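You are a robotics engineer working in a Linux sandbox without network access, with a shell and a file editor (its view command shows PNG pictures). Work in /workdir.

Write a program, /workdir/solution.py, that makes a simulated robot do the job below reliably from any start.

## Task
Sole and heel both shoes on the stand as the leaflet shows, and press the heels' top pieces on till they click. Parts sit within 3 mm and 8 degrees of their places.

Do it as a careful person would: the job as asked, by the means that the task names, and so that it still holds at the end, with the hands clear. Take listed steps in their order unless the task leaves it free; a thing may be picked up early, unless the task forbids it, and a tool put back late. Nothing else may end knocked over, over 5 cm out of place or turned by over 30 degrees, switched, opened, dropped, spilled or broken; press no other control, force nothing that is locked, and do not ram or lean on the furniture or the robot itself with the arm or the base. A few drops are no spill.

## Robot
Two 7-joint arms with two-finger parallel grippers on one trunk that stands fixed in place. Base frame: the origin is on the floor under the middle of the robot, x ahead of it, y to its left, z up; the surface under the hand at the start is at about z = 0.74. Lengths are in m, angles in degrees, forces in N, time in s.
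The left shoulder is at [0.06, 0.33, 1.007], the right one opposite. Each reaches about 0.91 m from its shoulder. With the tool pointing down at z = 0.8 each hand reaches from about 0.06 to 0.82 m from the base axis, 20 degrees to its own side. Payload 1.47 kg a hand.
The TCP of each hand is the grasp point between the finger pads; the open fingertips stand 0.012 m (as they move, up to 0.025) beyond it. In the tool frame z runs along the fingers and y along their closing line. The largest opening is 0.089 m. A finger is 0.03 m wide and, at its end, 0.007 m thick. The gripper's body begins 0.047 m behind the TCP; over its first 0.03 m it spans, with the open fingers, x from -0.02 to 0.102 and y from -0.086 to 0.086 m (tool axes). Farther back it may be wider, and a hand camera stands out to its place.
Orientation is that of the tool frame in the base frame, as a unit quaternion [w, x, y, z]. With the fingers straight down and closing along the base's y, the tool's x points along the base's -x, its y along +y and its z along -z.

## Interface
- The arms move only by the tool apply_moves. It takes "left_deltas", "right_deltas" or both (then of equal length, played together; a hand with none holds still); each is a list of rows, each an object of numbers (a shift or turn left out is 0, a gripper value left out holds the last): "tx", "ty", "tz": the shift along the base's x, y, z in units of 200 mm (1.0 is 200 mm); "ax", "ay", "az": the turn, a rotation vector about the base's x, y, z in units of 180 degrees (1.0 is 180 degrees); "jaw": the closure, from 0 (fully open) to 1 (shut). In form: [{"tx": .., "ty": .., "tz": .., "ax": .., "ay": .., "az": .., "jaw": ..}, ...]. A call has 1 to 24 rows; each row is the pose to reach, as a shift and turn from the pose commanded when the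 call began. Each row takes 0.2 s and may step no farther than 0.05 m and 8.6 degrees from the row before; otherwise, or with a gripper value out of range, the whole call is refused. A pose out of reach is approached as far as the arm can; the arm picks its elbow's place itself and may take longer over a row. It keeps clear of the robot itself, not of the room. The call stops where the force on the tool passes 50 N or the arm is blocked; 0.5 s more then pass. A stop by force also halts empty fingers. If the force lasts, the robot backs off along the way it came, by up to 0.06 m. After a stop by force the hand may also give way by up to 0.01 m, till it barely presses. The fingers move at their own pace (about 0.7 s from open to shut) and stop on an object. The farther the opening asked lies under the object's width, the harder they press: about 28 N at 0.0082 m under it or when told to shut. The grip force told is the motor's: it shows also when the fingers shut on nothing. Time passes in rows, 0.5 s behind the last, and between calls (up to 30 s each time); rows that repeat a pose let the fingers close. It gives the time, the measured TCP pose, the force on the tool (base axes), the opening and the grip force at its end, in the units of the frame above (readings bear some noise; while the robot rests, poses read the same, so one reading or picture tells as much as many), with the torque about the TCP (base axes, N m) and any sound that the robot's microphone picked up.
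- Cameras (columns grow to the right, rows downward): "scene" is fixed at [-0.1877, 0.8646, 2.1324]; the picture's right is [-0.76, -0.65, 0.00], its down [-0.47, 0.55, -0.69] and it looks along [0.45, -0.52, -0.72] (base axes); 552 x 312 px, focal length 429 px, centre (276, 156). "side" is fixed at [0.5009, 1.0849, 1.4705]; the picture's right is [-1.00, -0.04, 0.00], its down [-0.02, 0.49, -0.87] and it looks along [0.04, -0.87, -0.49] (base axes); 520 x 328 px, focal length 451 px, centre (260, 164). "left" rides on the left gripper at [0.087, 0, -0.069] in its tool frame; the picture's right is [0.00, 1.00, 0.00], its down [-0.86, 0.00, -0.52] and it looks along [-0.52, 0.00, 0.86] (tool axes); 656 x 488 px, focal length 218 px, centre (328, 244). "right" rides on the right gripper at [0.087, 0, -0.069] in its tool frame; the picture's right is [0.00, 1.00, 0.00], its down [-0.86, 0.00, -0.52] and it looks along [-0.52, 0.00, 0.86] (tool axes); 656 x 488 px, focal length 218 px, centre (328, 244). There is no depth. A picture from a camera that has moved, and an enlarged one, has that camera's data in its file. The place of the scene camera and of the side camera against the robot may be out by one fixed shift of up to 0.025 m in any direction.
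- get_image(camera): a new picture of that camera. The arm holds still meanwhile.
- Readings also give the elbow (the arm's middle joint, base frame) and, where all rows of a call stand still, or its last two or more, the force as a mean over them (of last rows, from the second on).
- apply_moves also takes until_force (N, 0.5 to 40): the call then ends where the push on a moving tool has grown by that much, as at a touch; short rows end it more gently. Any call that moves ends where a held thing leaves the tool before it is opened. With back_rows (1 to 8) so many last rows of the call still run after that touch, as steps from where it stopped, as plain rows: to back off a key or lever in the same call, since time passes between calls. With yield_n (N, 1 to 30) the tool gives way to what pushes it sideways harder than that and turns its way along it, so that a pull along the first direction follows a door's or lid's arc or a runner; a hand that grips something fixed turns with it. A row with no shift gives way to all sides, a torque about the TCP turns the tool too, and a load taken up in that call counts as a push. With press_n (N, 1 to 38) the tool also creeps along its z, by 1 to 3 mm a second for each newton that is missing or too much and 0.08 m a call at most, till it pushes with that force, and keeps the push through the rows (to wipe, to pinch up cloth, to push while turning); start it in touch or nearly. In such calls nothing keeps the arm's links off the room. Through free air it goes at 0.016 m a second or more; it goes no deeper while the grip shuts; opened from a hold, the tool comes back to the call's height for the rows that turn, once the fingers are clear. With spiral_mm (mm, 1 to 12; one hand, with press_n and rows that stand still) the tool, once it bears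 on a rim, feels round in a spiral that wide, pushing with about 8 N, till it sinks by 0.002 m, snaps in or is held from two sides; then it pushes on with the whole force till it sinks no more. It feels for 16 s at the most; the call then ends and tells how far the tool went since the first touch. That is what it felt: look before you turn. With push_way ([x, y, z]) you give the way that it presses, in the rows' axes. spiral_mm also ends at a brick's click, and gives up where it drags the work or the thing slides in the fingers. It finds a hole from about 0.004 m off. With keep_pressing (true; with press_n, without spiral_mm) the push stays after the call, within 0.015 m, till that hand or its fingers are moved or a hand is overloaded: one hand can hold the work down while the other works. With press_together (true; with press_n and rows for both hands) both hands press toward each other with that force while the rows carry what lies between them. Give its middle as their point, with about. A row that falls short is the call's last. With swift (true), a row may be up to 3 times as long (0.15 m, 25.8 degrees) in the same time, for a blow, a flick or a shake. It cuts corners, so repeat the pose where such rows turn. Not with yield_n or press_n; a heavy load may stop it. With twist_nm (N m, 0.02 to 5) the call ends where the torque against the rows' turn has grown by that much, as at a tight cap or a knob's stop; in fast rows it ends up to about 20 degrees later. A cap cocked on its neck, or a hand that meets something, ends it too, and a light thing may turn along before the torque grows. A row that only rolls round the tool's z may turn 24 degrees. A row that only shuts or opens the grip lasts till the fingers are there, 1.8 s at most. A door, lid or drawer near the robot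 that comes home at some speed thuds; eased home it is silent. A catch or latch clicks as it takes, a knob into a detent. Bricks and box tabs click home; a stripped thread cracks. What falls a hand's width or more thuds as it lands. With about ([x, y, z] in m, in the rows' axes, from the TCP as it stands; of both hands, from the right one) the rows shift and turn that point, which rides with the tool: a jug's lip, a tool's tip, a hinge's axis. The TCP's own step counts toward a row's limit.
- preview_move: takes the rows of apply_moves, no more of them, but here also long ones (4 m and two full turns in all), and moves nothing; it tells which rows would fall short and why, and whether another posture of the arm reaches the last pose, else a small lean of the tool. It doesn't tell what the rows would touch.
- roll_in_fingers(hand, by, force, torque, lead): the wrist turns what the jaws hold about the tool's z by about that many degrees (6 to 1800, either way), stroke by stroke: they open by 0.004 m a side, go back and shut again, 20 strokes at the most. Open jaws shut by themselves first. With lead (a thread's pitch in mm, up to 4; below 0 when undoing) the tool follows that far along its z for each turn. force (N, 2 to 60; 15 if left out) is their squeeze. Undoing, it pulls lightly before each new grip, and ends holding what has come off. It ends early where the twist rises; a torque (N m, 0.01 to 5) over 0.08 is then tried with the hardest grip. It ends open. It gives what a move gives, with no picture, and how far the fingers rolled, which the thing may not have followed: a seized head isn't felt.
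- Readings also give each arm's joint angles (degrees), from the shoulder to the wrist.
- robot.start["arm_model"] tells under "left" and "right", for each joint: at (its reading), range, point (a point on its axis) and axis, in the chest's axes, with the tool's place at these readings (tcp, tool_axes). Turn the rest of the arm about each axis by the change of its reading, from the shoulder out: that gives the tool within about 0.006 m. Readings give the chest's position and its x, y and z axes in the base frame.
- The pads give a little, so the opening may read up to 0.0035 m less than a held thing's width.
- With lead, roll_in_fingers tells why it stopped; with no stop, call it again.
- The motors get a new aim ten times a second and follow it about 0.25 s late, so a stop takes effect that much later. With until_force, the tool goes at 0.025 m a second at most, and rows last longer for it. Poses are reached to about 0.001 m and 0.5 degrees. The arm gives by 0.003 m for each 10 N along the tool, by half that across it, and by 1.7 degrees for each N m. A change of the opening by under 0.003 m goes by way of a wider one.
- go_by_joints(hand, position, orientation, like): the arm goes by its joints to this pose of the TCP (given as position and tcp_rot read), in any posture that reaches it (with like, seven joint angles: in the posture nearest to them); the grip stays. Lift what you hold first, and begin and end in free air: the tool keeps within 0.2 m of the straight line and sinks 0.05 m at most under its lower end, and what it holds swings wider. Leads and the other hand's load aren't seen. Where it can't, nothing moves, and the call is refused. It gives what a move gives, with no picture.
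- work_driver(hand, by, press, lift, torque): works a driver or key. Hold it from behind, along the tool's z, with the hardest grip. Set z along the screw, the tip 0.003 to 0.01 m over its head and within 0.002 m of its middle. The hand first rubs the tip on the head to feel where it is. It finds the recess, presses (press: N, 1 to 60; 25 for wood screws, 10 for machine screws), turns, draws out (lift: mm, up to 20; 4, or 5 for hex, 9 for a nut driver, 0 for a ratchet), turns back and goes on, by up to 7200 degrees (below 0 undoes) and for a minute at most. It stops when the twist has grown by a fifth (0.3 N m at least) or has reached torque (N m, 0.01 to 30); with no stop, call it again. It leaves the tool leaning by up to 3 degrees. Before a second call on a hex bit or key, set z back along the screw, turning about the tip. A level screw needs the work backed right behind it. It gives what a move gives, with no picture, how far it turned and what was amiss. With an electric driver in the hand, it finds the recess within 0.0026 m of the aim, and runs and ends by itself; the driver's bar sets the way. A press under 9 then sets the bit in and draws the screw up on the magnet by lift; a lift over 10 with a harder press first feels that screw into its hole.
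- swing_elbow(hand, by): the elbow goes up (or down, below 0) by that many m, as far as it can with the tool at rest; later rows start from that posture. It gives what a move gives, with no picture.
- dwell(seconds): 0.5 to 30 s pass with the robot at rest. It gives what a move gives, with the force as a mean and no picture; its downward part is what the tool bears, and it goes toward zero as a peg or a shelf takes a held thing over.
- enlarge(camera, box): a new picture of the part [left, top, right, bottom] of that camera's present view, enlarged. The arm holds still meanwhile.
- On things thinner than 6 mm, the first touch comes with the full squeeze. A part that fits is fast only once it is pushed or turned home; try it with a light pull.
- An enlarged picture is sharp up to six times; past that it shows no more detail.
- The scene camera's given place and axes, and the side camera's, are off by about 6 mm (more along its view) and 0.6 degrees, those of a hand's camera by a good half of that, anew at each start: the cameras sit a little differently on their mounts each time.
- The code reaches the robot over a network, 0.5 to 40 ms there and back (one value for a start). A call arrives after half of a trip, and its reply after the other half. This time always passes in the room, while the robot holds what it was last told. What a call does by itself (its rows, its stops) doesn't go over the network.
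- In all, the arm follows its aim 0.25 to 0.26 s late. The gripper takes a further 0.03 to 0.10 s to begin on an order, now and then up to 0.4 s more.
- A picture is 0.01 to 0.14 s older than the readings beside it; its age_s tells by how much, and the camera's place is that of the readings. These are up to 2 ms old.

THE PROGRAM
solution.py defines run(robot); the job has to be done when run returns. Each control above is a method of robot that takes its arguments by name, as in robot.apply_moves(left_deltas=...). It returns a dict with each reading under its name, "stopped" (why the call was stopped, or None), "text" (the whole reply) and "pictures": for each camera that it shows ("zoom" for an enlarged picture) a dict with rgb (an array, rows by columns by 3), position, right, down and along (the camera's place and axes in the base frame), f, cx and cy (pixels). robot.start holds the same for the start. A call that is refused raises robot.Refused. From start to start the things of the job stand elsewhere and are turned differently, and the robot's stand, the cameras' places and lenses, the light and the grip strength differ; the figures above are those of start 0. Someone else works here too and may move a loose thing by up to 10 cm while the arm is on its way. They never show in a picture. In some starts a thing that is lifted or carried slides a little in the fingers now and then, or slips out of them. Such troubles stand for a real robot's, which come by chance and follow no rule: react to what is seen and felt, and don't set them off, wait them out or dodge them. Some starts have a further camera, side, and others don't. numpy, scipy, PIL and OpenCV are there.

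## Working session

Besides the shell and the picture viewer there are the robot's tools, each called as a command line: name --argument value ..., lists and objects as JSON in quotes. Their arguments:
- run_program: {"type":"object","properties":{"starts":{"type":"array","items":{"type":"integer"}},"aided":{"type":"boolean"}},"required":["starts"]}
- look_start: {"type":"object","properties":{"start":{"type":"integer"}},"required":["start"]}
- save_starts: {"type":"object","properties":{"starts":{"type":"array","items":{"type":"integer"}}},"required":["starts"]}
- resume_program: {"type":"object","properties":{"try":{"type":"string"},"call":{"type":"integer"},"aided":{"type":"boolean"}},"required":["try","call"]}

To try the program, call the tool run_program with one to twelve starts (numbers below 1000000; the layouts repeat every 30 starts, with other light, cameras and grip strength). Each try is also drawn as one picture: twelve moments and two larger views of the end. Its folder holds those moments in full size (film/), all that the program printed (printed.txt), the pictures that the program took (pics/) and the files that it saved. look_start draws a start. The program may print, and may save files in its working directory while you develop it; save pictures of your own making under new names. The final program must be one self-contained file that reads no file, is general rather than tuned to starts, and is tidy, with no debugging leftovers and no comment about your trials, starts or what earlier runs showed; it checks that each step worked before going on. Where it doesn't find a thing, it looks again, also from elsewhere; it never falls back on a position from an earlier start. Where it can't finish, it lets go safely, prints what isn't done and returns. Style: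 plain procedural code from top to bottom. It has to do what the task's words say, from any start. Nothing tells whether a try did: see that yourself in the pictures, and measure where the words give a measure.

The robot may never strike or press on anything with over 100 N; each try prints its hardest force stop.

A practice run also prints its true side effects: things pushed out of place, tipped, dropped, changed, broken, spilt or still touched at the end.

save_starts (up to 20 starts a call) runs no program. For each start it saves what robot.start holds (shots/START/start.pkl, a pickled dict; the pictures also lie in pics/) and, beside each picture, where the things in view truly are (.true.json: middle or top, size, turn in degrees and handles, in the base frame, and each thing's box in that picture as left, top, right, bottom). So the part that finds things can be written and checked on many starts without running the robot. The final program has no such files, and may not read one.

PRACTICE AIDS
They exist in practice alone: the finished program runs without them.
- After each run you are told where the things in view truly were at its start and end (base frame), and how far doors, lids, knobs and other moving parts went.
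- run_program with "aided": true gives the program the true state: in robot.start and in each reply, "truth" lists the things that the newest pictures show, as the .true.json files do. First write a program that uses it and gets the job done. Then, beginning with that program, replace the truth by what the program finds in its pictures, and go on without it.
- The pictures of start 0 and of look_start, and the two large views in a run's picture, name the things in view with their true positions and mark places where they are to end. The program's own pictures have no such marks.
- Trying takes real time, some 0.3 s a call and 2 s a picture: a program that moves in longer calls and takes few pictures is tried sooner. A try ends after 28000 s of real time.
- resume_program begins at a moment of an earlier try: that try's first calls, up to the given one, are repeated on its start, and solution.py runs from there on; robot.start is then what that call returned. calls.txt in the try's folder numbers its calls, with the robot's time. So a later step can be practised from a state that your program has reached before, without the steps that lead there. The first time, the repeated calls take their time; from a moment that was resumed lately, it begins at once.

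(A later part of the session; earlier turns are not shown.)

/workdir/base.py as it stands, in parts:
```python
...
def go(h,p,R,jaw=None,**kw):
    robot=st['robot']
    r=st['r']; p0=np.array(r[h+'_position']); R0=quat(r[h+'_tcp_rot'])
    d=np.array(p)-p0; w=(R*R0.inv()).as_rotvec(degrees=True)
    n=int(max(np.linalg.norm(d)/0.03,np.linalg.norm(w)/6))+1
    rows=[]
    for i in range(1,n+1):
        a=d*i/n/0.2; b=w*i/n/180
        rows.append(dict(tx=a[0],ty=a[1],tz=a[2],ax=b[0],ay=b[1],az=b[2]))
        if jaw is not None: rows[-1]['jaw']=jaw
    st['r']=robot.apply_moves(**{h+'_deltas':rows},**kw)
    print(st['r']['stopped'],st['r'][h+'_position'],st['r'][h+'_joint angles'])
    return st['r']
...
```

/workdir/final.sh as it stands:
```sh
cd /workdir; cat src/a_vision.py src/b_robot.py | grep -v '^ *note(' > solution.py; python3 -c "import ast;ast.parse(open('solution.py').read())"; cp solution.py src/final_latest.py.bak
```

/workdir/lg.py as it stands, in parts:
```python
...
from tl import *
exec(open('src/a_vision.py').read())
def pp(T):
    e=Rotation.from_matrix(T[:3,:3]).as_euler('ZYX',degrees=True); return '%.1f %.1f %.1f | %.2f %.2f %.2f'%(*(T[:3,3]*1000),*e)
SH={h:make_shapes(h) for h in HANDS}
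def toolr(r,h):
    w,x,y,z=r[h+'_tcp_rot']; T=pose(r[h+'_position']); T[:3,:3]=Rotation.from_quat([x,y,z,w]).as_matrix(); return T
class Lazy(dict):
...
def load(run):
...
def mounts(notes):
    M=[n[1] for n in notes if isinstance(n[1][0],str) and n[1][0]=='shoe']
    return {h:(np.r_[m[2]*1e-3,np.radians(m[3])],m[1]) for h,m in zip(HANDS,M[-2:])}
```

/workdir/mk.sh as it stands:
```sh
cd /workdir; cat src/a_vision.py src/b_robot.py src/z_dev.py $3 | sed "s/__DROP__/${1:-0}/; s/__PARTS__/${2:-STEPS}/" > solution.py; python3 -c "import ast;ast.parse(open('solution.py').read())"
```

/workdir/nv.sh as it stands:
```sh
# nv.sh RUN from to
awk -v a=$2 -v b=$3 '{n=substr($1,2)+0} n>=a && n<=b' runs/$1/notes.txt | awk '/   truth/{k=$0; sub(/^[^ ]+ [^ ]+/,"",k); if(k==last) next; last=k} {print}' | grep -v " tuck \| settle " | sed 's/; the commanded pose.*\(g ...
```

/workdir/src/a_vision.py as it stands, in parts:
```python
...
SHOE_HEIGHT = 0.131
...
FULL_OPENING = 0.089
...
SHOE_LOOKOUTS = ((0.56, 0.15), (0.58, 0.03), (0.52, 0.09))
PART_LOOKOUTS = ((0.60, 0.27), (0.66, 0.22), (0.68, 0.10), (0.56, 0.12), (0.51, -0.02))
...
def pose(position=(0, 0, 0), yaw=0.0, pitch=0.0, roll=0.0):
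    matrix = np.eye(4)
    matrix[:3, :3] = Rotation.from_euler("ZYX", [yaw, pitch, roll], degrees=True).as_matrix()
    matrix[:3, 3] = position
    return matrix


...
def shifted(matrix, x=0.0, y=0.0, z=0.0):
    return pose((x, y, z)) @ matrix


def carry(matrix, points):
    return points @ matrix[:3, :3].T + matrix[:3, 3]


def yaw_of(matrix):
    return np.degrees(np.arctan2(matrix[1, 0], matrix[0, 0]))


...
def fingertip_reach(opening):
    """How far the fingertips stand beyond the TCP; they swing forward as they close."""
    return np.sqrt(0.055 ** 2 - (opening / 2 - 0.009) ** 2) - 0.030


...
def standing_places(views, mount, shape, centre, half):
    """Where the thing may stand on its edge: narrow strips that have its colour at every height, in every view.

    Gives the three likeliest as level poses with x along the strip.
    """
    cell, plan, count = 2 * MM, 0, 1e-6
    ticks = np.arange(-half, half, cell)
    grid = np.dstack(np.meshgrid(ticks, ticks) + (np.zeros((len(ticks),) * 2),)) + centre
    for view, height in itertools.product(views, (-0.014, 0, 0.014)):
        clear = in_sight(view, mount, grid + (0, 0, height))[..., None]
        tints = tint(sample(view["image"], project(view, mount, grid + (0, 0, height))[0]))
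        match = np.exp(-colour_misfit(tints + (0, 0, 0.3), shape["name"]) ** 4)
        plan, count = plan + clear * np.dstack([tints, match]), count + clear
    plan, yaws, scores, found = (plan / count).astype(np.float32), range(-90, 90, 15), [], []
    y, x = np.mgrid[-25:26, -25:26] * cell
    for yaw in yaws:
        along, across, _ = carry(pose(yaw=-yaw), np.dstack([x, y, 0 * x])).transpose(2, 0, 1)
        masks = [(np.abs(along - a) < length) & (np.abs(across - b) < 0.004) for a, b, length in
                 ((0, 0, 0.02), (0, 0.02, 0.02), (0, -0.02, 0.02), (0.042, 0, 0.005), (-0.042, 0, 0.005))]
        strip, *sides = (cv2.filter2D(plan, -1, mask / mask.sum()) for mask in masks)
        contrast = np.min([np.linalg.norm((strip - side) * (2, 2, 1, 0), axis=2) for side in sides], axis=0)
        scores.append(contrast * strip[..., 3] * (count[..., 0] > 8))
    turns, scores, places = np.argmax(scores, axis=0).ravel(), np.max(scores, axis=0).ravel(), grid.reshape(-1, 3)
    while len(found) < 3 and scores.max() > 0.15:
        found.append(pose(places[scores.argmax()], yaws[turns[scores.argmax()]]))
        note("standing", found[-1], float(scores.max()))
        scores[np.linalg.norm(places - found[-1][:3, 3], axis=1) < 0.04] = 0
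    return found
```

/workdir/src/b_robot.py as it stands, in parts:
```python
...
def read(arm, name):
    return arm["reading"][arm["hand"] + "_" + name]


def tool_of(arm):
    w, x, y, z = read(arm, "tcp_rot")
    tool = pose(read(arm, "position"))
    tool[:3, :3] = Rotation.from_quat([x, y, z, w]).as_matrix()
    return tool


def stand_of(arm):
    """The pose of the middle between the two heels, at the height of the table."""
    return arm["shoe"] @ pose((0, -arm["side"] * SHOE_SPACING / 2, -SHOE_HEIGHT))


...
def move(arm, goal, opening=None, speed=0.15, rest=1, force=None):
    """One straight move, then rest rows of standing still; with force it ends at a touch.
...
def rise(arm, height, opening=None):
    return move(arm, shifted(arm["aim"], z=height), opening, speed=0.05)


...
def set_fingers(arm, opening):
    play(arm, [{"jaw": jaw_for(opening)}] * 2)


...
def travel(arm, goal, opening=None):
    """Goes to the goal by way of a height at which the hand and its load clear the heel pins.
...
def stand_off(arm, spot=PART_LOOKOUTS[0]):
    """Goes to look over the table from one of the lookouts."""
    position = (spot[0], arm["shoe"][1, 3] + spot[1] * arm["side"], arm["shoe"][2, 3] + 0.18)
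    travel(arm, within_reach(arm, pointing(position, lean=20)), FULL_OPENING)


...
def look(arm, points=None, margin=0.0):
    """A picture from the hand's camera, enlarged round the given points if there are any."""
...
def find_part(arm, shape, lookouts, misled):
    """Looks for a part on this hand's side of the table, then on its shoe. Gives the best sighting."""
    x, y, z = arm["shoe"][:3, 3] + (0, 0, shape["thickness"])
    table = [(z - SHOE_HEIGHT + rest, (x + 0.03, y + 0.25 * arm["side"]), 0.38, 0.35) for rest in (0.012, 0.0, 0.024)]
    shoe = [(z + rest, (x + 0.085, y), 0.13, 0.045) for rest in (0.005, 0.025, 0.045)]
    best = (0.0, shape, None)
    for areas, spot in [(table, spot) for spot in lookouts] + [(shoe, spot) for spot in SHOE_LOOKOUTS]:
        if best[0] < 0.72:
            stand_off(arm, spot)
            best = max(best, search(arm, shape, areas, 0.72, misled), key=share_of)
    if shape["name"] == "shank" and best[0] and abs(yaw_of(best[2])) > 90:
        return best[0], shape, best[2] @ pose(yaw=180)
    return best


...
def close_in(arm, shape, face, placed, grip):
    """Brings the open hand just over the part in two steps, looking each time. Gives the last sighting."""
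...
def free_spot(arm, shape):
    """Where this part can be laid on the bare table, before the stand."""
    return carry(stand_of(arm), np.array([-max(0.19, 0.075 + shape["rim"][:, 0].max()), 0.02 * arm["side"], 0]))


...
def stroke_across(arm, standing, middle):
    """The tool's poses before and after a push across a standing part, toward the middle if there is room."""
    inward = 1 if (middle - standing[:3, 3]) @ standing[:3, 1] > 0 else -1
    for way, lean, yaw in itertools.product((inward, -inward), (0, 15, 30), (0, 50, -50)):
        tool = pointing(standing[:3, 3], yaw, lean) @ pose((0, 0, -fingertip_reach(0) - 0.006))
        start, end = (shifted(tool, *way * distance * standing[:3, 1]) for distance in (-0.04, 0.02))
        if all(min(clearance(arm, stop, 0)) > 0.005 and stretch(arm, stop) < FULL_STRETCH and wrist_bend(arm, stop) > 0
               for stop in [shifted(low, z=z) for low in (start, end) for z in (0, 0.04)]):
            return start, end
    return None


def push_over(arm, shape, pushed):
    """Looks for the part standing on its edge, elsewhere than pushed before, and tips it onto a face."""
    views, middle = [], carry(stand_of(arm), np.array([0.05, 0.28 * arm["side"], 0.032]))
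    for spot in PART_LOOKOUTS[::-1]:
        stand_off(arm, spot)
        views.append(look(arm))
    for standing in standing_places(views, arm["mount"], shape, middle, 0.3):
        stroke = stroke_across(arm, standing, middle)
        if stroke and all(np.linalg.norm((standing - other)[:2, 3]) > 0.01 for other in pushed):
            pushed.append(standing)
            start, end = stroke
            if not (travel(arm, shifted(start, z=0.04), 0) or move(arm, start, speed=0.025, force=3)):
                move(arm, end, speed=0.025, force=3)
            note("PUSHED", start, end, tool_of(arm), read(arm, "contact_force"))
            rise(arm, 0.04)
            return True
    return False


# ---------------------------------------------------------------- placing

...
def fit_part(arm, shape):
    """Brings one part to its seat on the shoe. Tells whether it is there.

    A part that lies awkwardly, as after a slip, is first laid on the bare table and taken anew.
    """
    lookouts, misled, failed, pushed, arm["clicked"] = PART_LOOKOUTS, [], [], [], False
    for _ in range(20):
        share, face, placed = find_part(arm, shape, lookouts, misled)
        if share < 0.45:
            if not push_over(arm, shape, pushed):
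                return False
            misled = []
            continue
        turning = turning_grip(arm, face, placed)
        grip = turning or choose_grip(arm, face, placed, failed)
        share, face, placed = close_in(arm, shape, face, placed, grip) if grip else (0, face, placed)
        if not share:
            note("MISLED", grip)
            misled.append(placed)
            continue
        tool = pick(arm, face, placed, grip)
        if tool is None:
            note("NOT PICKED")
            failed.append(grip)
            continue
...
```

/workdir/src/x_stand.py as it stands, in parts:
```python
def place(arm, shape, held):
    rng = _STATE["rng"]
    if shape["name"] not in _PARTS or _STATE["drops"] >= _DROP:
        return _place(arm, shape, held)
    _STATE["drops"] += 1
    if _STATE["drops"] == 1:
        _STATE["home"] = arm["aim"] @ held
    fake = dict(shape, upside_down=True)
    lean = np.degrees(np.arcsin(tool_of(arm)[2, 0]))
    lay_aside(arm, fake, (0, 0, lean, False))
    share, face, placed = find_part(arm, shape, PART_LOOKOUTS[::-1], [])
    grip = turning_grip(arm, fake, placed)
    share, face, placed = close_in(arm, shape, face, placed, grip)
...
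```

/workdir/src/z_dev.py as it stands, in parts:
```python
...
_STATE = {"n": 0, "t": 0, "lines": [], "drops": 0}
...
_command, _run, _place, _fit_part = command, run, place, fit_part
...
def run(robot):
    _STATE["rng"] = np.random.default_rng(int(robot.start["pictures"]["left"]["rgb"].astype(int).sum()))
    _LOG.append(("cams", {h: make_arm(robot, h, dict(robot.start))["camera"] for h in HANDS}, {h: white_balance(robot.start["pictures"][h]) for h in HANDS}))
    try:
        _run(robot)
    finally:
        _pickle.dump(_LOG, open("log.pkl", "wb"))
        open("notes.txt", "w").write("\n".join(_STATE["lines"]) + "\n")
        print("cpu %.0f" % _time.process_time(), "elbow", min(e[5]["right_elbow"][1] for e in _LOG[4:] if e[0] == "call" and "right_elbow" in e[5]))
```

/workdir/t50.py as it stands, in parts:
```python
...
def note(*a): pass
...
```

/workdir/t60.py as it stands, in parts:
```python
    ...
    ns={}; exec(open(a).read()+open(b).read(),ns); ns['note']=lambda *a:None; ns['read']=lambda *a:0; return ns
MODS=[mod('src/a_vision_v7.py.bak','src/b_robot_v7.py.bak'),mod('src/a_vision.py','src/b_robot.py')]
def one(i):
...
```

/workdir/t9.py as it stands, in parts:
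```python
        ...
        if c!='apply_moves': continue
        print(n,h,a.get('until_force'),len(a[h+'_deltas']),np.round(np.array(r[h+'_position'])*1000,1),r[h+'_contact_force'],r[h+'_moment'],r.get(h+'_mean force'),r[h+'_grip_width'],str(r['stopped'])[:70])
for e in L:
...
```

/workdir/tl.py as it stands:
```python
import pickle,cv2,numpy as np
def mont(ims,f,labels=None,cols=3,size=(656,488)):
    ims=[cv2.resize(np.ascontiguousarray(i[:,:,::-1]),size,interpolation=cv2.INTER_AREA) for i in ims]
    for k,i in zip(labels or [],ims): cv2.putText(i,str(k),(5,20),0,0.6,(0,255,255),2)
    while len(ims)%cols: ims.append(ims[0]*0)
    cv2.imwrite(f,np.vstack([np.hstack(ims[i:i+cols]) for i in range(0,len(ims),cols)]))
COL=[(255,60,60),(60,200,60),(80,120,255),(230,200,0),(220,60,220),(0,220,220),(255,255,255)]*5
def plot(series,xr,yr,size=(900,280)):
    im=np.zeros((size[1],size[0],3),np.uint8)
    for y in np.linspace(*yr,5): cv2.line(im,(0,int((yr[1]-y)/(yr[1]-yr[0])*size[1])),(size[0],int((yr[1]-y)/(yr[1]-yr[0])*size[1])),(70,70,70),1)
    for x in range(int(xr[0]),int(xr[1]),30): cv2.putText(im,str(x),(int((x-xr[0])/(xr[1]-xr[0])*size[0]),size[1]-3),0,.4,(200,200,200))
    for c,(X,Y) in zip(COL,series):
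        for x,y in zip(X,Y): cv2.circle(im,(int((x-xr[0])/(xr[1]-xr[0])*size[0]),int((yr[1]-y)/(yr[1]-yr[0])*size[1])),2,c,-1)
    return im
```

View /workdir/v/a.png

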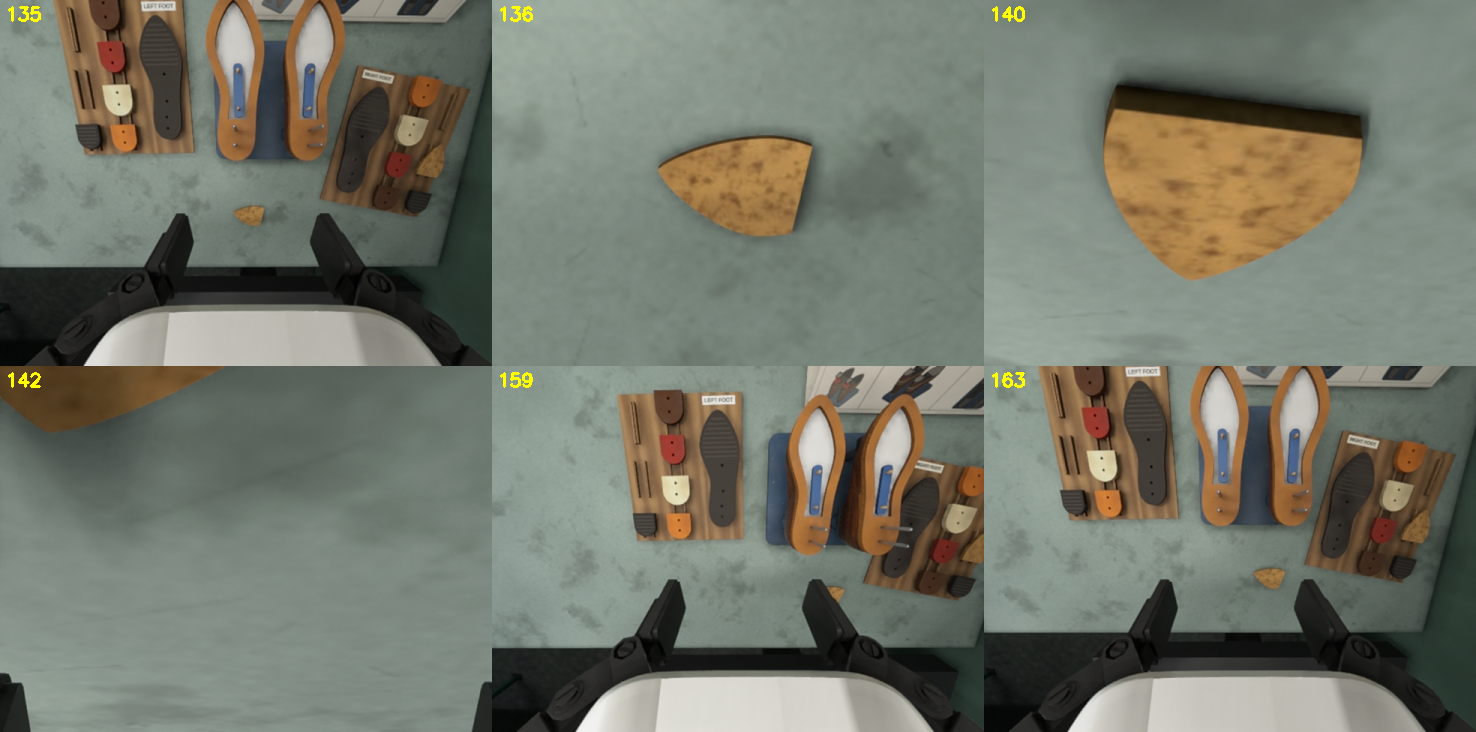

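```bash
cd /workdir; python3 - <<'E'
s=open('src/b_robot.py').read()
a=s.index('def push_over'); b=s.index('# ---------------------------------------------------------------- placing')
s=s[:a]+'''def push_over(arm, shape):
    """Looks for the part standing on its edge, and tips it onto a face with the shut fingertips."""
    views, middle = [], carry(stand_of(arm), np.array([0.07, 0.25 * arm["side"], 0.035]))
    for spot in PART_LOOKOUTS[::-1]:
        stand_off(arm, spot)
        views.append(look(arm))
    places = standing_places(views, arm["mount"], shape, middle, 0.33)
    for start, end in filter(None, (stroke_across(arm, standing, middle) for standing in places)):
        if not (travel(arm, shifted(start, z=0.04), 0) or move(arm, start, speed=0.025, force=3)):
            move(arm, end, speed=0.025, force=3)
        note("PUSHED", start, end, tool_of(arm), read(arm, "contact_force"))
        rise(arm, 0.04)


'''+s[b:]
s=s.replace('-fingertip_reach(0) - 0.006))','-fingertip_reach(0) - 0.003))')
s=s.replace('''    lookouts, misled, failed, pushed, arm["clicked"] = PART_LOOKOUTS, [], [], [], False
''','''    lookouts, misled, failed, pushes_left, arm["clicked"] = PART_LOOKOUTS, [], [], 3, False
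''')
s=s.replace('''        if share < 0.45:
            if not push_over(arm, shape, pushed):
                return False
            misled = []
            continue
''','''        if pushes_left and share < (0.72 if misled else 0.45):
            push_over(arm, shape)
            misled, pushes_left = [], pushes_left - 1
            continue
        if share < 0.45:
            return False
''')
s=s.replace('''    """Looks for a part on this hand's side of the table, then on its shoe. Gives the best sighting."""''',
'''    """Looks for a part on this hand's side of the table, before the stand and on its shoe. Gives the best sighting."""''')
s=s.replace('''    shoe = [(z + rest, (x + 0.085, y), 0.13, 0.045) for rest in (0.005, 0.025, 0.045)]
    best = (0.0, shape, None)
    for areas, spot in [(table, spot) for spot in lookouts] + [(shoe, spot) for spot in SHOE_LOOKOUTS]:
''','''    front = [(z - SHOE_HEIGHT + rest, free_spot(arm, shape)[:2], 0.16, 0.16) for rest in (0.0, 0.012)]
    shoe = [(z + rest, (x + 0.085, y), 0.13, 0.045) for rest in (0.005, 0.025, 0.045)]
    best = (0.0, shape, None)
    for areas, spot in ([(table, spot) for spot in lookouts] + [(front, PART_LOOKOUTS[-1])]
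                        + [(shoe, spot) for spot in SHOE_LOOKOUTS]):
''')
open('src/b_robot.py','w').write(s)
s=open('src/a_vision.py').read()
s=s.replace('(-0.014, 0, 0.014)','(-0.011, 0, 0.011)')
s=s.replace('''    Gives the three likeliest as level poses with x along the strip.''','''    Gives the likeliest, three at the most, as level poses with x along the strip.''')
s=s.replace('''    while len(found) < 3 and scores.max() > 0.15:
        found.append(pose(places[scores.argmax()]''','''    enough = max(0.6 * scores.max(), 0.15)
    while len(found) < 3 and scores.max() > enough:
        found.append(pose(places[scores.argmax()]''')
open('src/a_vision.py','w').write(s)
E
cat > t66.py <<'E'
from lg import *
import lg,os
out=[]
lg.note=lambda a,T,s: out.append((s,T))
if not os.path.exists('v/stand.pkl'):
    C=[]
    for run in ('041_start46','041_start145','041_start82'):
        views,notes,calls=load(run); M=mounts(notes); seen=set()
        for n,it in notes:
            k=it[0] if isinstance(it[0],str) else ''
            if k=='=====': h,name=it[1:]
            if k=='   truth': tr=it
            if k=='standing' and tr[4]>60 and tuple(tr[2]) not in seen:
                seen.add(tuple(tr[2])); N=[i for i in range(n,0,-1) if i in views][:5]
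                C.append(([views[i] for i in N],M[h],h,name,tr[2]))
    for run,N,h,name,c in (('040_start46',[378, 380, 382, 387, 402],'right','orange lift',(0.785,-0.271,0.773)),('040_start145',[742, 747, 750, 753, 757],'left','top piece',(0.591,0.274,0.773))):
        views,notes,calls=load(run); C.append(([views[i] for i in N],mounts(notes)[h],h,name,c))
    pickle.dump(C,open('v/stand.pkl','wb'))
for V,(m,shoe),h,name,c in pickle.load(open('v/stand.pkl','rb')):
    side=1 if h=='left' else -1; out.clear()
    standing_places(V,m,SH[h][name],shoe[:3,3]+(0.07,0.19*side,0.035-SHOE_HEIGHT),0.33)
    print(name,c,' '.join('%.2f(d%.0f y%.0f)'%(s,np.linalg.norm(T[:2,3]-c[:2])*1000,yaw_of(T)) for s,T in out))
E
time python3 t66.py; sh nv.sh 041_start145 432 438 200
```

```text
cork filler [0.522, -0.32, 0.802] 0.22(d415 y0) 0.22(d3 y60) 0.21(d219 y-30)
cream lift [0.685, 0.316, 0.794] 0.35(d197 y60) 0.30(d100 y-60) 0.30(d212 y-75)
cream lift [0.655, 0.273, 0.782] 0.42(d122 y60) 0.38(d6 y75) 0.32(d167 y60)
cream lift [0.508, -0.341, 0.777] 0.72(d14 y0)
brown lift [0.344, 0.018, 0.769] 0.56(d17 y-15)
orange lift [0.4, 0.014, 0.769] 1.19(d1 y0)
orange lift [0.479, -0.22, 0.775] 0.68(d1 y60)
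cork filler [0.645, -0.278, 0.784] 0.44(d0 y0)
cream lift [0.674, -0.329, 0.776] 0.62(d5 y-15)
brown lift [0.479, 0.416, 0.77] 0.73(d6 y75)
brown lift [0.344, 0.018, 0.769] 0.31(d29 y-30) 0.24(d409 y-90) 0.20(d401 y-45)
orange lift [0.53, -0.207, 0.775] 0.69(d3 y15)
red lift [0.46, 0.314, 0.768] 1.16(d3 y-75)
red lift [0.529, -0.18, 0.774] 0.81(d5 y-15)
top piece [0.44, 0.312, 0.768] 0.75(d5 y-15)
top piece [0.442, 0.019, 0.765] 0.62(d3 y-15)
orange lift (0.785, -0.271, 0.773) 0.90(d7 y75)
top piece (0.591, 0.274, 0.773) 0.75(d1 y-75)
#435 665s TEST STAND [378.8 29.5 768.9 | 96.8 -75.8 -4.7] [378.8 29.5 830.5 | 0 0 180]
#436 666s TEXT ['the right forearm leant on something, up to 27 N']
#437 670s TEXT ['the right forearm leant on something, up to 30 N']
real	0m52.867s
user	0m50.338s
sys	0m2.518s
```

```bash
cd /workdir; cat > t67.py <<'E'
from lg import *
views,notes,calls=load('041_start145')
for n in list(range(427,442))+list(range(1186,1197)):
    h,c,a,r=calls[n]
    if h+'_position' in r: print(n,c,pp(toolr(r,h)),np.round(r[h+'_joint angles']).astype(int),np.round(r[h+'_elbow'],3),r['stopped'],r[h+'_contact_force'])
import glob
for d in sorted(glob.glob('runs/0[34]*/log.pkl')):
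    run=d.split('/')[1]
    if ' over ' not in open(d.replace('log.pkl','notes.txt')).read(): continue
    views,notes,calls=load(run)
    for n,it in notes:
        if isinstance(it[0],str) and it[0]=='over':
            h=calls[n][0]; print(run,n,h,[ (np.round(calls[k][3][h+'_joint angles']).astype(int).tolist()[:5]) for k in (n,n+3,n+4)],round(min(calls[k][3][h+'_elbow'][2] for k in range(n,n+8) if h+'_elbow' in calls[k][3]),3))
E
python3 t67.py; grep -l leant runs/0[34]*/notes.txt
```

```text
427 apply_moves 401.5 -10.7 765.3 | 89.90 35.82 -179.78 [ 31  42  26  97 -36  81 -15] [ 0.244 -0.192  1.194] None [-0.3, -0.2, 0.2]
428 apply_moves 401.7 -10.0 766.8 | 89.49 36.10 -180.00 [ 32  42  26  97 -36  81 -15] [ 0.244 -0.189  1.195] None [-0.9, -0.3, 1.9]
429 apply_moves 401.7 -10.5 777.1 | 89.49 36.10 -180.00 [ 31  41  26  97 -36  82 -16] [ 0.236 -0.193  1.197] None [-0.6, -0.7, 0.0]
430 apply_moves 401.8 30.1 833.3 | 89.52 36.18 -179.90 [ 36  41  27  86 -33  92 -18] [ 0.231 -0.177  1.197] None [-0.4, 0.3, -0.6]
431 go_by_joints 305.7 36.7 813.4 | 100.17 16.65 -179.99 [ 42  18  20 121 -20  57 -26] [ 0.151 -0.224  1.268] stopped (right hand): the held thing left the tool; the commanded pose is now the measured one [-1.1, -0.6, 0.6]
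432 apply_moves 380.0 6.2 773.6 | 93.08 -39.74 178.63 [ -27   38   68  143   58   -1 -122] [ 0.257 -0.376  1.223] stopped in row 18 (right hand): the force on the tool changed by as much as was asked; the commanded pose now lies on the row's line, as far along as the tool got [-0.9, 1.4, 0.3]
433 apply_moves 381.2 4.8 773.6 | 93.01 -40.17 178.38 [ -28   39   69  143   58   -2 -122] [ 0.26  -0.379  1.22 ] None [-0.4, -0.5, 0.0]
434 apply_moves 382.0 -32.4 832.9 | 93.01 -40.17 178.38 [ -51   20   86  148   59   17 -116] [ 0.165 -0.377  1.282] None [0.3, 0.1, 0.1]
435 apply_moves 382.6 -32.8 951.8 | 89.81 -21.11 -179.88 [-103   17  141  138    9   42  -58] [ 0.081 -0.384  1.297] None [0.0, -0.6, 0.9]
436 apply_moves 379.6 -30.4 973.5 | 90.20 -20.36 179.80 [-104   19  142  136    6   46  -55] [ 0.078 -0.391  1.297] None [-0.3, -0.2, 0.6]
437 go_by_joints 379.2 -30.9 973.3 | 90.23 -20.36 179.63 [ 34 -15   2 136  22  48 -67] [ 0.04  -0.342  1.305] None [-0.8, 0.2, -0.7]
438 apply_moves 445.9 -28.4 1013.7 | 44.77 -20.24 -179.86 [ 24 -12  12 128   8  44 -13] [ 0.047 -0.325  1.306] None [0.5, -0.2, 0.0]
439 go_by_joints 445.9 -28.4 1013.9 | 44.88 -20.23 -179.88 [ 10 -13  26 128  12  44 -16] [ 0.038 -0.311  1.302] None [0.2, -0.3, 0.1]
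440 apply_moves 509.6 -24.9 1050.6 | 0.34 -19.92 -179.94 [  3   0  36 108 -15  56  45] [ 0.101 -0.297  1.298] None [0.0, 0.4, 0.4]
441 apply_moves 378.4 30.1 975.7 | -0.23 -0.34 -179.88 [  9   2  40 114  -2  64  50] [ 0.103 -0.289  1.3  ] None [0.8, -0.4, -0.4]
1186 apply_moves 400.5 -5.7 778.0 | 89.71 35.92 179.91 [ 24  45  37  96 -42  86 -12] [ 0.264 -0.208  1.186] None [-0.1, 0.7, -0.4]
1187 apply_moves 400.7 33.6 832.6 | 89.71 35.92 179.91 [ 29  45  38  85 -39  95 -14] [ 0.248 -0.189  1.186] None [0.4, 0.3, -1.5]
1188 go_by_joints 400.8 -5.5 835.4 | 89.51 -53.82 -179.57 [  23    9    6  141   93   44 -142] [ 0.146 -0.288  1.286] None [0.2, 0.4, 0.3]
1189 apply_moves 400.4 -5.1 779.2 | 90.19 -54.11 179.81 [  22   19    6  138  100   45 -153] [ 0.192 -0.271  1.265] stopped in row 15 (right hand): the force on the tool changed by as much as was asked; the commanded pose now lies on the row's line, as far along as the tool got [0.4, -0.6, 1.2]
1190 apply_moves 400.4 -5.1 779.2 | 90.19 -54.11 179.81 [  22   19    6  138  100   45 -153] [ 0.192 -0.271  1.265] None [0.5, 0.4, 0.5]
1191 apply_moves 401.1 -53.3 826.5 | 90.19 -54.11 179.81 [  18    8    3  145   89   49 -146] [ 0.148 -0.299  1.291] None [0.5, 0.2, 0.0]
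1192 apply_moves 401.0 -54.1 946.4 | 89.88 -20.44 179.78 [ 19 -12  12 137  27  47 -76] [ 0.047 -0.321  1.306] None [0.8, 0.6, 0.1]
1193 apply_moves 400.6 -53.6 975.5 | 89.88 -20.44 179.78 [ 19 -14  12 134  26  52 -74] [ 0.034 -0.326  1.302] None [-0.4, 0.2, 0.2]
1194 go_by_joints 400.8 -53.4 976.3 | 89.88 -20.44 179.78 [  3 -15  27 133  31  54 -77] [ 0.028 -0.309  1.302] None [-0.7, 0.1, 1.3]
1195 apply_moves 455.6 -39.5 1013.5 | 44.99 -19.87 -179.87 [ -6 -14  39 127  18  46 -22] [ 0.034 -0.294  1.3  ] None [0.4, -0.5, 0.2]
1196 apply_moves 509.6 -25.0 1050.7 | 0.24 -20.15 179.96 [-16   0  55 108 -15  56  45] [ 0.102 -0.294  1.302] None [0.2, -0.1, -0.8]
040_start1032 526 left [[9, 25, 6, 148, 102], [8, -24, 24, 148, 36], [8, -28, 22, 144, 33]] 1.252
040_start1032 683 left [[9, 25, 5, 148, 102], [8, -24, 24, 148, 36], [8, -28, 21, 143, 33]] 1.25
040_start145 622 left [[10, 28, 2, 140, 99], [14, -14, 14, 140, 29], [14, -17, 14, 136, 27]] 1.239
040_start145 1137 right [[11, 30, 6, 138, 103], [16, -11, 17, 138, 28], [15, -14, 16, 133, 26]] 1.236
041_start82 2444 left [[9, 29, 4, 140, 99], [13, -14, 16, 140, 30], [12, -17, 15, 136, 27]] 1.239
041_start82 2863 right [[11, 29, 7, 138, 103], [16, -11, 17, 138, 29], [15, -14, 16, 133, 27]] 1.239
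runs/041_start145/notes.txt
```

```bash
cd /workdir; python3 - <<'E'
s=open('src/x_stand.py').read()
s=s.replace('''        return _place(arm, shape, held)
''','''        note("TEST RECOVERED")
        print(arm["hand"], shape["name"], "recovered at", _STATE["n"])
        travel(arm, _STATE["home"] @ np.linalg.inv(held))
        move(arm, shifted(arm["aim"], z=-0.07), speed=0.025, force=3)
        set_fingers(arm, FULL_OPENING)
        rise(arm, 0.04)
        raise _Done
''')
s=s.replace('''    share, face, placed = close_in(arm, shape, face, placed, grip)
''','''    share, face, placed = close_in(arm, shape, face, placed, grip) if grip else (0, face, placed)
''')
s+='''

class _Done(Exception):
    pass


def fit_part(arm, shape):
    if shape["name"] != "shank":
        return True
    shape = arm["shapes"][_STATE["rng"].choice(_PARTS)]
    note("=====", arm["hand"], shape["name"])
    _STATE["limit"] = _STATE["n"] + 330
    while True:
        try:
            if not _fit_part(arm, shape):
                note("FAILED", arm["hand"], shape["name"])
            return True
        except _Again:
            pass
        except _Done:
            return True


_find_part = find_part


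def find_part(*arguments):
    if _STATE["n"] > _STATE["limit"]:
        note("FAILED by the call limit")
        raise _Done
    return _find_part(*arguments)
'''
open('src/x_stand2.py','w').write(s)
E
sh mk.sh 1 '("cork filler","cream lift","brown lift","red lift","top piece")' src/x_stand2.py; cp src/a_vision.py src/a_vision_v9.py.bak; cp src/b_robot.py src/b_robot_v9.py.bak
```

```text
(no output)
```

run_program --starts '[46,145,82,1026,1032]' --aided true

```text
start 46: the program ran to its end; ended at 577 s after 351 calls; force stops 0; side effects: none; picture: runs/042_start46/film.png
truly, at the start (base frame, m): blue shank middle [0.715, -0.4, 0.757], turned -12.0 degrees; right-foot cork filler middle [0.606, -0.377, 0.757], turned -12.0 degrees; right-foot treaded outsole middle [0.651, -0.199, 0.758], turned -12.0 degrees; cream heel lift middle [0.674, -0.308, 0.758], turned -12.0 degrees; brown heel lift middle [0.514, -0.274, 0.758], turned -12.0 degrees; orange heel lift middle [0.756, -0.326, 0.758], turned -12.0 degrees; red heel lift middle [0.596, -0.292, 0.758], turned -12.0 degrees; blue shank middle [0.734, 0.403, 0.757], turned -3.0 degrees; left-foot cork filler middle [0.622, 0.409, 0.757], turned -3.0 degrees; left-foot treaded outsole middle [0.62, 0.226, 0.758], turned -3.0 degrees; cream heel lift middle [0.588, 0.329, 0.758], turned -3.0 degrees; brown heel lift middle [0.753, 0.321, 0.758], turned -3.0 degrees; orange heel lift middle [0.508, 0.333, 0.758], turned -3.0 degrees; red heel lift middle [0.673, 0.325, 0.758], turned -3.0 degrees; black heel top piece middle [0.503, -0.355, 0.759], turned -12.0 degrees; black heel top piece middle [0.516, 0.414, 0.759], turned -3.0 degrees
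truly, at the end (base frame, m): blue shank middle [0.715, -0.4, 0.757], turned -12.0 degrees; right-foot cork filler middle [0.606, -0.377, 0.757], turned -12.0 degrees; right-foot treaded outsole middle [0.651, -0.199, 0.758], turned -12.0 degrees; cream heel lift middle [0.673, -0.309, 0.758], turned -12.0 degrees; brown heel lift middle [0.514, -0.274, 0.758], turned -12.0 degrees; orange heel lift middle [0.756, -0.326, 0.758], turned -12.0 degrees; red heel lift middle [0.596, -0.292, 0.758], turned -12.0 degrees; blue shank middle [0.734, 0.404, 0.757], turned -3.0 degrees; left-foot cork filler middle [0.622, 0.409, 0.757], turned -3.0 degrees; left-foot treaded outsole middle [0.62, 0.226, 0.758], turned -3.0 degrees; cream heel lift middle [0.588, 0.329, 0.758], turned -3.0 degrees; brown heel lift middle [0.754, 0.321, 0.758], turned -3.0 degrees; orange heel lift middle [0.508, 0.333, 0.758], turned -3.0 degrees; red heel lift middle [0.672, 0.325, 0.758], turned -3.0 degrees; black heel top piece middle [0.503, -0.355, 0.759], turned -12.0 degrees; black heel top piece middle [0.516, 0.414, 0.759], turned -3.0 degrees
left red lift recovered at 179
right cream lift recovered at 340
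Both shoes are soled and heeled.
cpu 30 elbow -0.3347

start 145: the program ran to its end; ended at 738 s after 452 calls; force stops 0; side effects: none; picture: runs/042_start145/film.png
truly, at the start (base frame, m): blue shank middle [0.657, -0.41, 0.757], turned -11.0 degrees; right-foot cork filler middle [0.547, -0.39, 0.757], turned -11.0 degrees; right-foot treaded outsole middle [0.587, -0.211, 0.758], turned -11.0 degrees; cream heel lift middle [0.613, -0.319, 0.758], turned -11.0 degrees; brown heel lift middle [0.452, -0.289, 0.758], turned -11.0 degrees; orange heel lift middle [0.695, -0.335, 0.758], turned -11.0 degrees; red heel lift middle [0.535, -0.305, 0.758], turned -11.0 degrees; blue shank middle [0.819, 0.423, 0.757], turned 1.0 degrees; left-foot cork filler middle [0.707, 0.421, 0.757], turned 1.0 degrees; left-foot treaded outsole middle [0.717, 0.238, 0.758], turned 1.0 degrees; cream heel lift middle [0.678, 0.339, 0.758], turned 1.0 degrees; brown heel lift middle [0.843, 0.342, 0.758], turned 1.0 degrees; orange heel lift middle [0.598, 0.338, 0.758], turned 1.0 degrees; red heel lift middle [0.763, 0.341, 0.758], turned 1.0 degrees; black heel top piece middle [0.443, -0.37, 0.759], turned -11.0 degrees; black heel top piece middle [0.601, 0.419, 0.759], turned 1.0 degrees
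truly, at the end (base frame, m): blue shank middle [0.657, -0.41, 0.757], turned -11.0 degrees; right-foot cork filler middle [0.547, -0.39, 0.757], turned -11.0 degrees; right-foot treaded outsole middle [0.587, -0.211, 0.758], turned -11.0 degrees; cream heel lift middle [0.613, -0.319, 0.758], turned -11.0 degrees; brown heel lift middle [0.452, -0.289, 0.758], turned -11.0 degrees; orange heel lift middle [0.695, -0.335, 0.758], turned -11.0 degrees; red heel lift middle [0.535, -0.305, 0.758], turned -11.0 degrees; blue shank middle [0.819, 0.423, 0.757], turned 1.0 degrees; left-foot cork filler middle [0.707, 0.421, 0.757], turned 1.0 degrees; left-foot treaded outsole middle [0.717, 0.238, 0.758], turned 1.0 degrees; cream heel lift middle [0.678, 0.339, 0.758], turned 1.0 degrees; brown heel lift middle [0.843, 0.342, 0.758], turned 1.0 degrees; orange heel lift middle [0.598, 0.325, 0.758], turned 0.0 degrees; red heel lift middle [0.763, 0.341, 0.758], turned 1.0 degrees; black heel top piece middle [0.444, -0.369, 0.759], turned -12.0 degrees; black heel top piece middle [0.6, 0.418, 0.759], turned 1.0 degrees
left top piece recovered at 222
right top piece recovered at 442
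Both shoes are soled and heeled.
cpu 87 elbow -0.3431

start 82: the program ran to its end; ended at 521 s after 325 calls; force stops 0; side effects: none; picture: runs/042_start82/film.png
truly, at the start (base frame, m): blue shank middle [0.689, -0.412, 0.757], turned -16.0 degrees; right-foot cork filler middle [0.581, -0.382, 0.757], turned -16.0 degrees; right-foot treaded outsole middle [0.638, -0.208, 0.758], turned -16.0 degrees; cream heel lift middle [0.653, -0.318, 0.758], turned -16.0 degrees; brown heel lift middle [0.496, -0.273, 0.758], turned -16.0 degrees; orange heel lift middle [0.734, -0.341, 0.758], turned -16.0 degrees; red heel lift middle [0.577, -0.296, 0.758], turned -16.0 degrees; blue shank middle [0.82, 0.388, 0.757], turned -11.0 degrees; left-foot cork filler middle [0.711, 0.41, 0.757], turned -11.0 degrees; left-foot treaded outsole middle [0.682, 0.229, 0.758], turned -11.0 degrees; cream heel lift middle [0.665, 0.336, 0.758], turned -11.0 degrees; brown heel lift middle [0.827, 0.304, 0.758], turned -11.0 degrees; orange heel lift middle [0.587, 0.351, 0.758], turned -11.0 degrees; red heel lift middle [0.748, 0.32, 0.758], turned -11.0 degrees; black heel top piece middle [0.479, -0.353, 0.759], turned -16.0 degrees; black heel top piece middle [0.607, 0.43, 0.759], turned -11.0 degrees
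truly, at the end (base frame, m): blue shank middle [0.689, -0.412, 0.757], turned -16.0 degrees; right-foot cork filler middle [0.581, -0.382, 0.757], turned -16.0 degrees; right-foot treaded outsole middle [0.638, -0.208, 0.758], turned -16.0 degrees; cream heel lift middle [0.654, -0.317, 0.758], turned -17.0 degrees; brown heel lift middle [0.496, -0.273, 0.758], turned -16.0 degrees; orange heel lift middle [0.734, -0.341, 0.758], turned -16.0 degrees; red heel lift middle [0.577, -0.296, 0.758], turned -16.0 degrees; blue shank middle [0.824, 0.382, 0.757], turned -12.0 degrees; left-foot cork filler middle [0.716, 0.405, 0.757], turned -12.0 degrees; left-foot treaded outsole middle [0.683, 0.225, 0.758], turned -12.0 degrees; cream heel lift middle [0.669, 0.333, 0.758], turned -12.0 degrees; brown heel lift middle [0.829, 0.298, 0.758], turned -12.0 degrees; orange heel lift middle [0.59, 0.347, 0.758], turned -18.0 degrees; red heel lift middle [0.751, 0.315, 0.758], turned -12.0 degrees; black heel top piece middle [0.479, -0.353, 0.759], turned -16.0 degrees; black heel top piece middle [0.609, 0.431, 0.759], turned -11.0 degrees
left top piece recovered at 175
right cream lift recovered at 315
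Both shoes are soled and heeled.
cpu 37 elbow -0.3344

start 1026: the program ran to its end; ended at 415 s after 243 calls; force stops 0; side effects: none; picture: runs/042_start1026/film.png
truly, at the start (base frame, m): blue shank middle [0.708, -0.517, 0.757], turned -10.0 degrees; right-foot cork filler middle [0.598, -0.499, 0.757], turned -10.0 degrees; right-foot treaded outsole middle [0.635, -0.319, 0.758], turned -10.0 degrees; cream heel lift middle [0.662, -0.427, 0.758], turned -10.0 degrees; brown heel lift middle [0.501, -0.4, 0.758], turned -10.0 degrees; orange heel lift middle [0.745, -0.442, 0.758], turned -10.0 degrees; red heel lift middle [0.584, -0.414, 0.758], turned -10.0 degrees; blue shank middle [0.793, 0.328, 0.757], turned 5.0 degrees; left-foot cork filler middle [0.682, 0.318, 0.757], turned 5.0 degrees; left-foot treaded outsole middle [0.705, 0.136, 0.758], turned 5.0 degrees; cream heel lift middle [0.659, 0.234, 0.758], turned 5.0 degrees; brown heel lift middle [0.823, 0.249, 0.758], turned 5.0 degrees; orange heel lift middle [0.579, 0.226, 0.758], turned 5.0 degrees; red heel lift middle [0.743, 0.242, 0.758], turned 5.0 degrees; black heel top piece middle [0.493, -0.48, 0.759], turned -10.0 degrees; black heel top piece middle [0.576, 0.308, 0.759], turned 5.0 degrees
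truly, at the end (base frame, m): blue shank middle [0.708, -0.517, 0.757], turned -10.0 degrees; right-foot cork filler middle [0.598, -0.499, 0.757], turned -10.0 degrees; right-foot treaded outsole middle [0.635, -0.319, 0.758], turned -10.0 degrees; cream heel lift middle [0.662, -0.428, 0.758], turned -10.0 degrees; brown heel lift middle [0.501, -0.4, 0.758], turned -10.0 degrees; orange heel lift middle [0.743, -0.44, 0.758], turned -10.0 degrees; red heel lift middle [0.583, -0.413, 0.758], turned -10.0 degrees; blue shank middle [0.793, 0.328, 0.757], turned 5.0 degrees; left-foot cork filler middle [0.682, 0.318, 0.757], turned 5.0 degrees; left-foot treaded outsole middle [0.705, 0.136, 0.758], turned 5.0 degrees; cream heel lift middle [0.659, 0.234, 0.758], turned 5.0 degrees; brown heel lift middle [0.823, 0.249, 0.758], turned 5.0 degrees; orange heel lift middle [0.579, 0.228, 0.758], turned 5.0 degrees; red heel lift middle [0.739, 0.242, 0.758], turned 5.0 degrees; black heel top piece middle [0.493, -0.48, 0.759], turned -10.0 degrees; black heel top piece middle [0.576, 0.308, 0.759], turned 6.0 degrees
left red lift recovered at 119
right red lift recovered at 235
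Both shoes are soled and heeled.
cpu 14 elbow -0.3515

start 1032: the program ran to its end; ended at 814 s after 511 calls; force stops 0; side effects: none; picture: runs/042_start1032/film.png
truly, at the start (base frame, m): blue shank middle [0.696, -0.371, 0.757], turned -4.0 degrees; right-foot cork filler middle [0.585, -0.364, 0.757], turned -4.0 degrees; right-foot treaded outsole middle [0.604, -0.181, 0.758], turned -4.0 degrees; cream heel lift middle [0.642, -0.286, 0.758], turned -4.0 degrees; brown heel lift middle [0.479, -0.275, 0.758], turned -4.0 degrees; orange heel lift middle [0.725, -0.292, 0.758], turned -4.0 degrees; red heel lift middle [0.563, -0.28, 0.758], turned -4.0 degrees; blue shank middle [0.634, 0.387, 0.757], turned -2.0 degrees; left-foot cork filler middle [0.523, 0.391, 0.757], turned -2.0 degrees; left-foot treaded outsole middle [0.524, 0.208, 0.758], turned -2.0 degrees; cream heel lift middle [0.49, 0.31, 0.758], turned -2.0 degrees; brown heel lift middle [0.654, 0.306, 0.758], turned -2.0 degrees; orange heel lift middle [0.41, 0.312, 0.758], turned -2.0 degrees; red heel lift middle [0.574, 0.308, 0.758], turned -2.0 degrees; black heel top piece middle [0.479, -0.356, 0.759], turned -4.0 degrees; black heel top piece middle [0.417, 0.393, 0.759], turned -2.0 degrees
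truly, at the end (base frame, m): blue shank middle [0.696, -0.371, 0.757], turned -4.0 degrees; right-foot cork filler middle [0.561, -0.358, 0.757], turned -3.0 degrees; right-foot treaded outsole middle [0.593, -0.176, 0.758], turned -1.0 degrees; cream heel lift middle [0.641, -0.287, 0.758], turned -5.0 degrees; brown heel lift middle [0.479, -0.275, 0.758], turned -4.0 degrees; orange heel lift middle [0.726, -0.29, 0.758], turned -4.0 degrees; red heel lift middle [0.562, -0.28, 0.758], turned -4.0 degrees; blue shank middle [0.634, 0.387, 0.757], turned -2.0 degrees; left-foot cork filler middle [0.523, 0.391, 0.757], turned -2.0 degrees; left-foot treaded outsole middle [0.524, 0.208, 0.758], turned -2.0 degrees; cream heel lift middle [0.49, 0.31, 0.758], turned -2.0 degrees; brown heel lift middle [0.654, 0.306, 0.758], turned -2.0 degrees; orange heel lift middle [0.41, 0.312, 0.758], turned -2.0 degrees; red heel lift middle [0.574, 0.308, 0.758], turned -2.0 degrees; black heel top piece middle [0.479, -0.356, 0.759], turned -4.0 degrees; black heel top piece middle [0.416, 0.393, 0.759], turned -2.0 degrees
left red lift recovered at 174
right cork filler recovered at 499
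Both shoes are soled and heeled.
cpu 92 elbow -0.3464
```

```bash
cd /workdir; sh final.sh; awk 'length>120{print FILENAME": "FNR" "length}' solution.py; grep -n "note" solution.py; python3 -m pyflakes solution.py 2>&1 | head; for r in 46 145 82 1026 1032; do echo -n "== $r"; grep -E "=====|TEST DROP|TEST STAND|PUSHED|FAILED|leant|MISLED|NOT P| laid | over " runs/042_start$r/notes.txt | awk '{k=$3; if(k=="=====") h=sprintf("\n%s %s %s %s: ",$1,$4,$5,$6); else {printf "%s",h; h=""; if(k=="TEST") printf "%s%s ",$4,$1; else if(k=="MISLED") printf "m "; else if (k=="NOT") printf "n%s ",substr($4,2,1); else printf "%s%s ",k,$1}}'; echo; done
cat > t68.py <<'E'
from lg import *
for run,name in (('042_start82','left-foot cork filler'),('042_start1032','right-foot treaded outsole'),('042_start145','orange heel lift')):
    views,notes,calls=load(run); last=None
    for n,(h,c,a,r) in calls.items():
        tr=r.get('truth',[]); tr=tr['things'] if isinstance(tr,dict) else tr
        for t in tr:
            if t['name']==name and (t['centre'][1]>0 or 'right' in name) and t['centre']!=last: print(run,n,c,t['centre']); last=t['centre']
E
python3 t68.py
```

```text
python3.13: No module named pyflakes
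== 46
#48 left red lift: laid#65 STAND#88 DROP#106 PUSHED#140 laid#161 
#188 right cream lift: laid#205 STAND#229 DROP#249 PUSHED#294 PUSHED#300 laid#320 
== 145
#53 left top piece: laid#70 STAND#93 DROP#111 m PUSHED#184 laid#204 
#232 right top piece: laid#253 STAND#278 DROP#298 m PUSHED#377 laid#403 over#423 
== 82
#49 left top piece: laid#68 STAND#91 DROP#111 nI laid#147 m 
#184 right cream lift: laid#202 STAND#226 PUSHED#282 PUSHED#289 
== 1026
#50 left red lift: laid#67 STAND#90 DROP#105 
#127 right red lift: laid#144 STAND#167 DROP#185 PUSHED#220 
== 1032
#50 left red lift: laid#68 STAND#91 DROP#107 PUSHED#139 laid#158 
#183 right cork filler: laid#204 STAND#233 DROP#253 m PUSHED#348 nI nI laid#432 over#452 laid#480 
042_start82 1 apply_moves [0.711, 0.41, 0.757]
042_start82 139 apply_moves [0.716, 0.405, 0.757]
042_start1032 1 apply_moves [0.604, -0.181, 0.758]
042_start1032 373 apply_moves [0.604, -0.182, 0.76]
042_start1032 374 apply_moves [0.604, -0.183, 0.761]
042_start1032 375 apply_moves [0.604, -0.181, 0.758]
042_start1032 378 apply_moves [0.601, -0.18, 0.758]
042_start1032 379 apply_moves [0.601, -0.18, 0.759]
042_start1032 380 apply_moves [0.595, -0.179, 0.761]
042_start1032 381 apply_moves [0.595, -0.18, 0.763]
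042_start1032 382 apply_moves [0.595, -0.178, 0.758]
042_start1032 383 apply_moves [0.593, -0.177, 0.758]
042_start1032 384 apply_moves [0.593, -0.176, 0.758]
042_start145 1 apply_moves [0.598, 0.338, 0.758]
042_start145 184 apply_moves [0.598, 0.324, 0.759]
042_start145 198 apply_moves [0.598, 0.325, 0.758]
```

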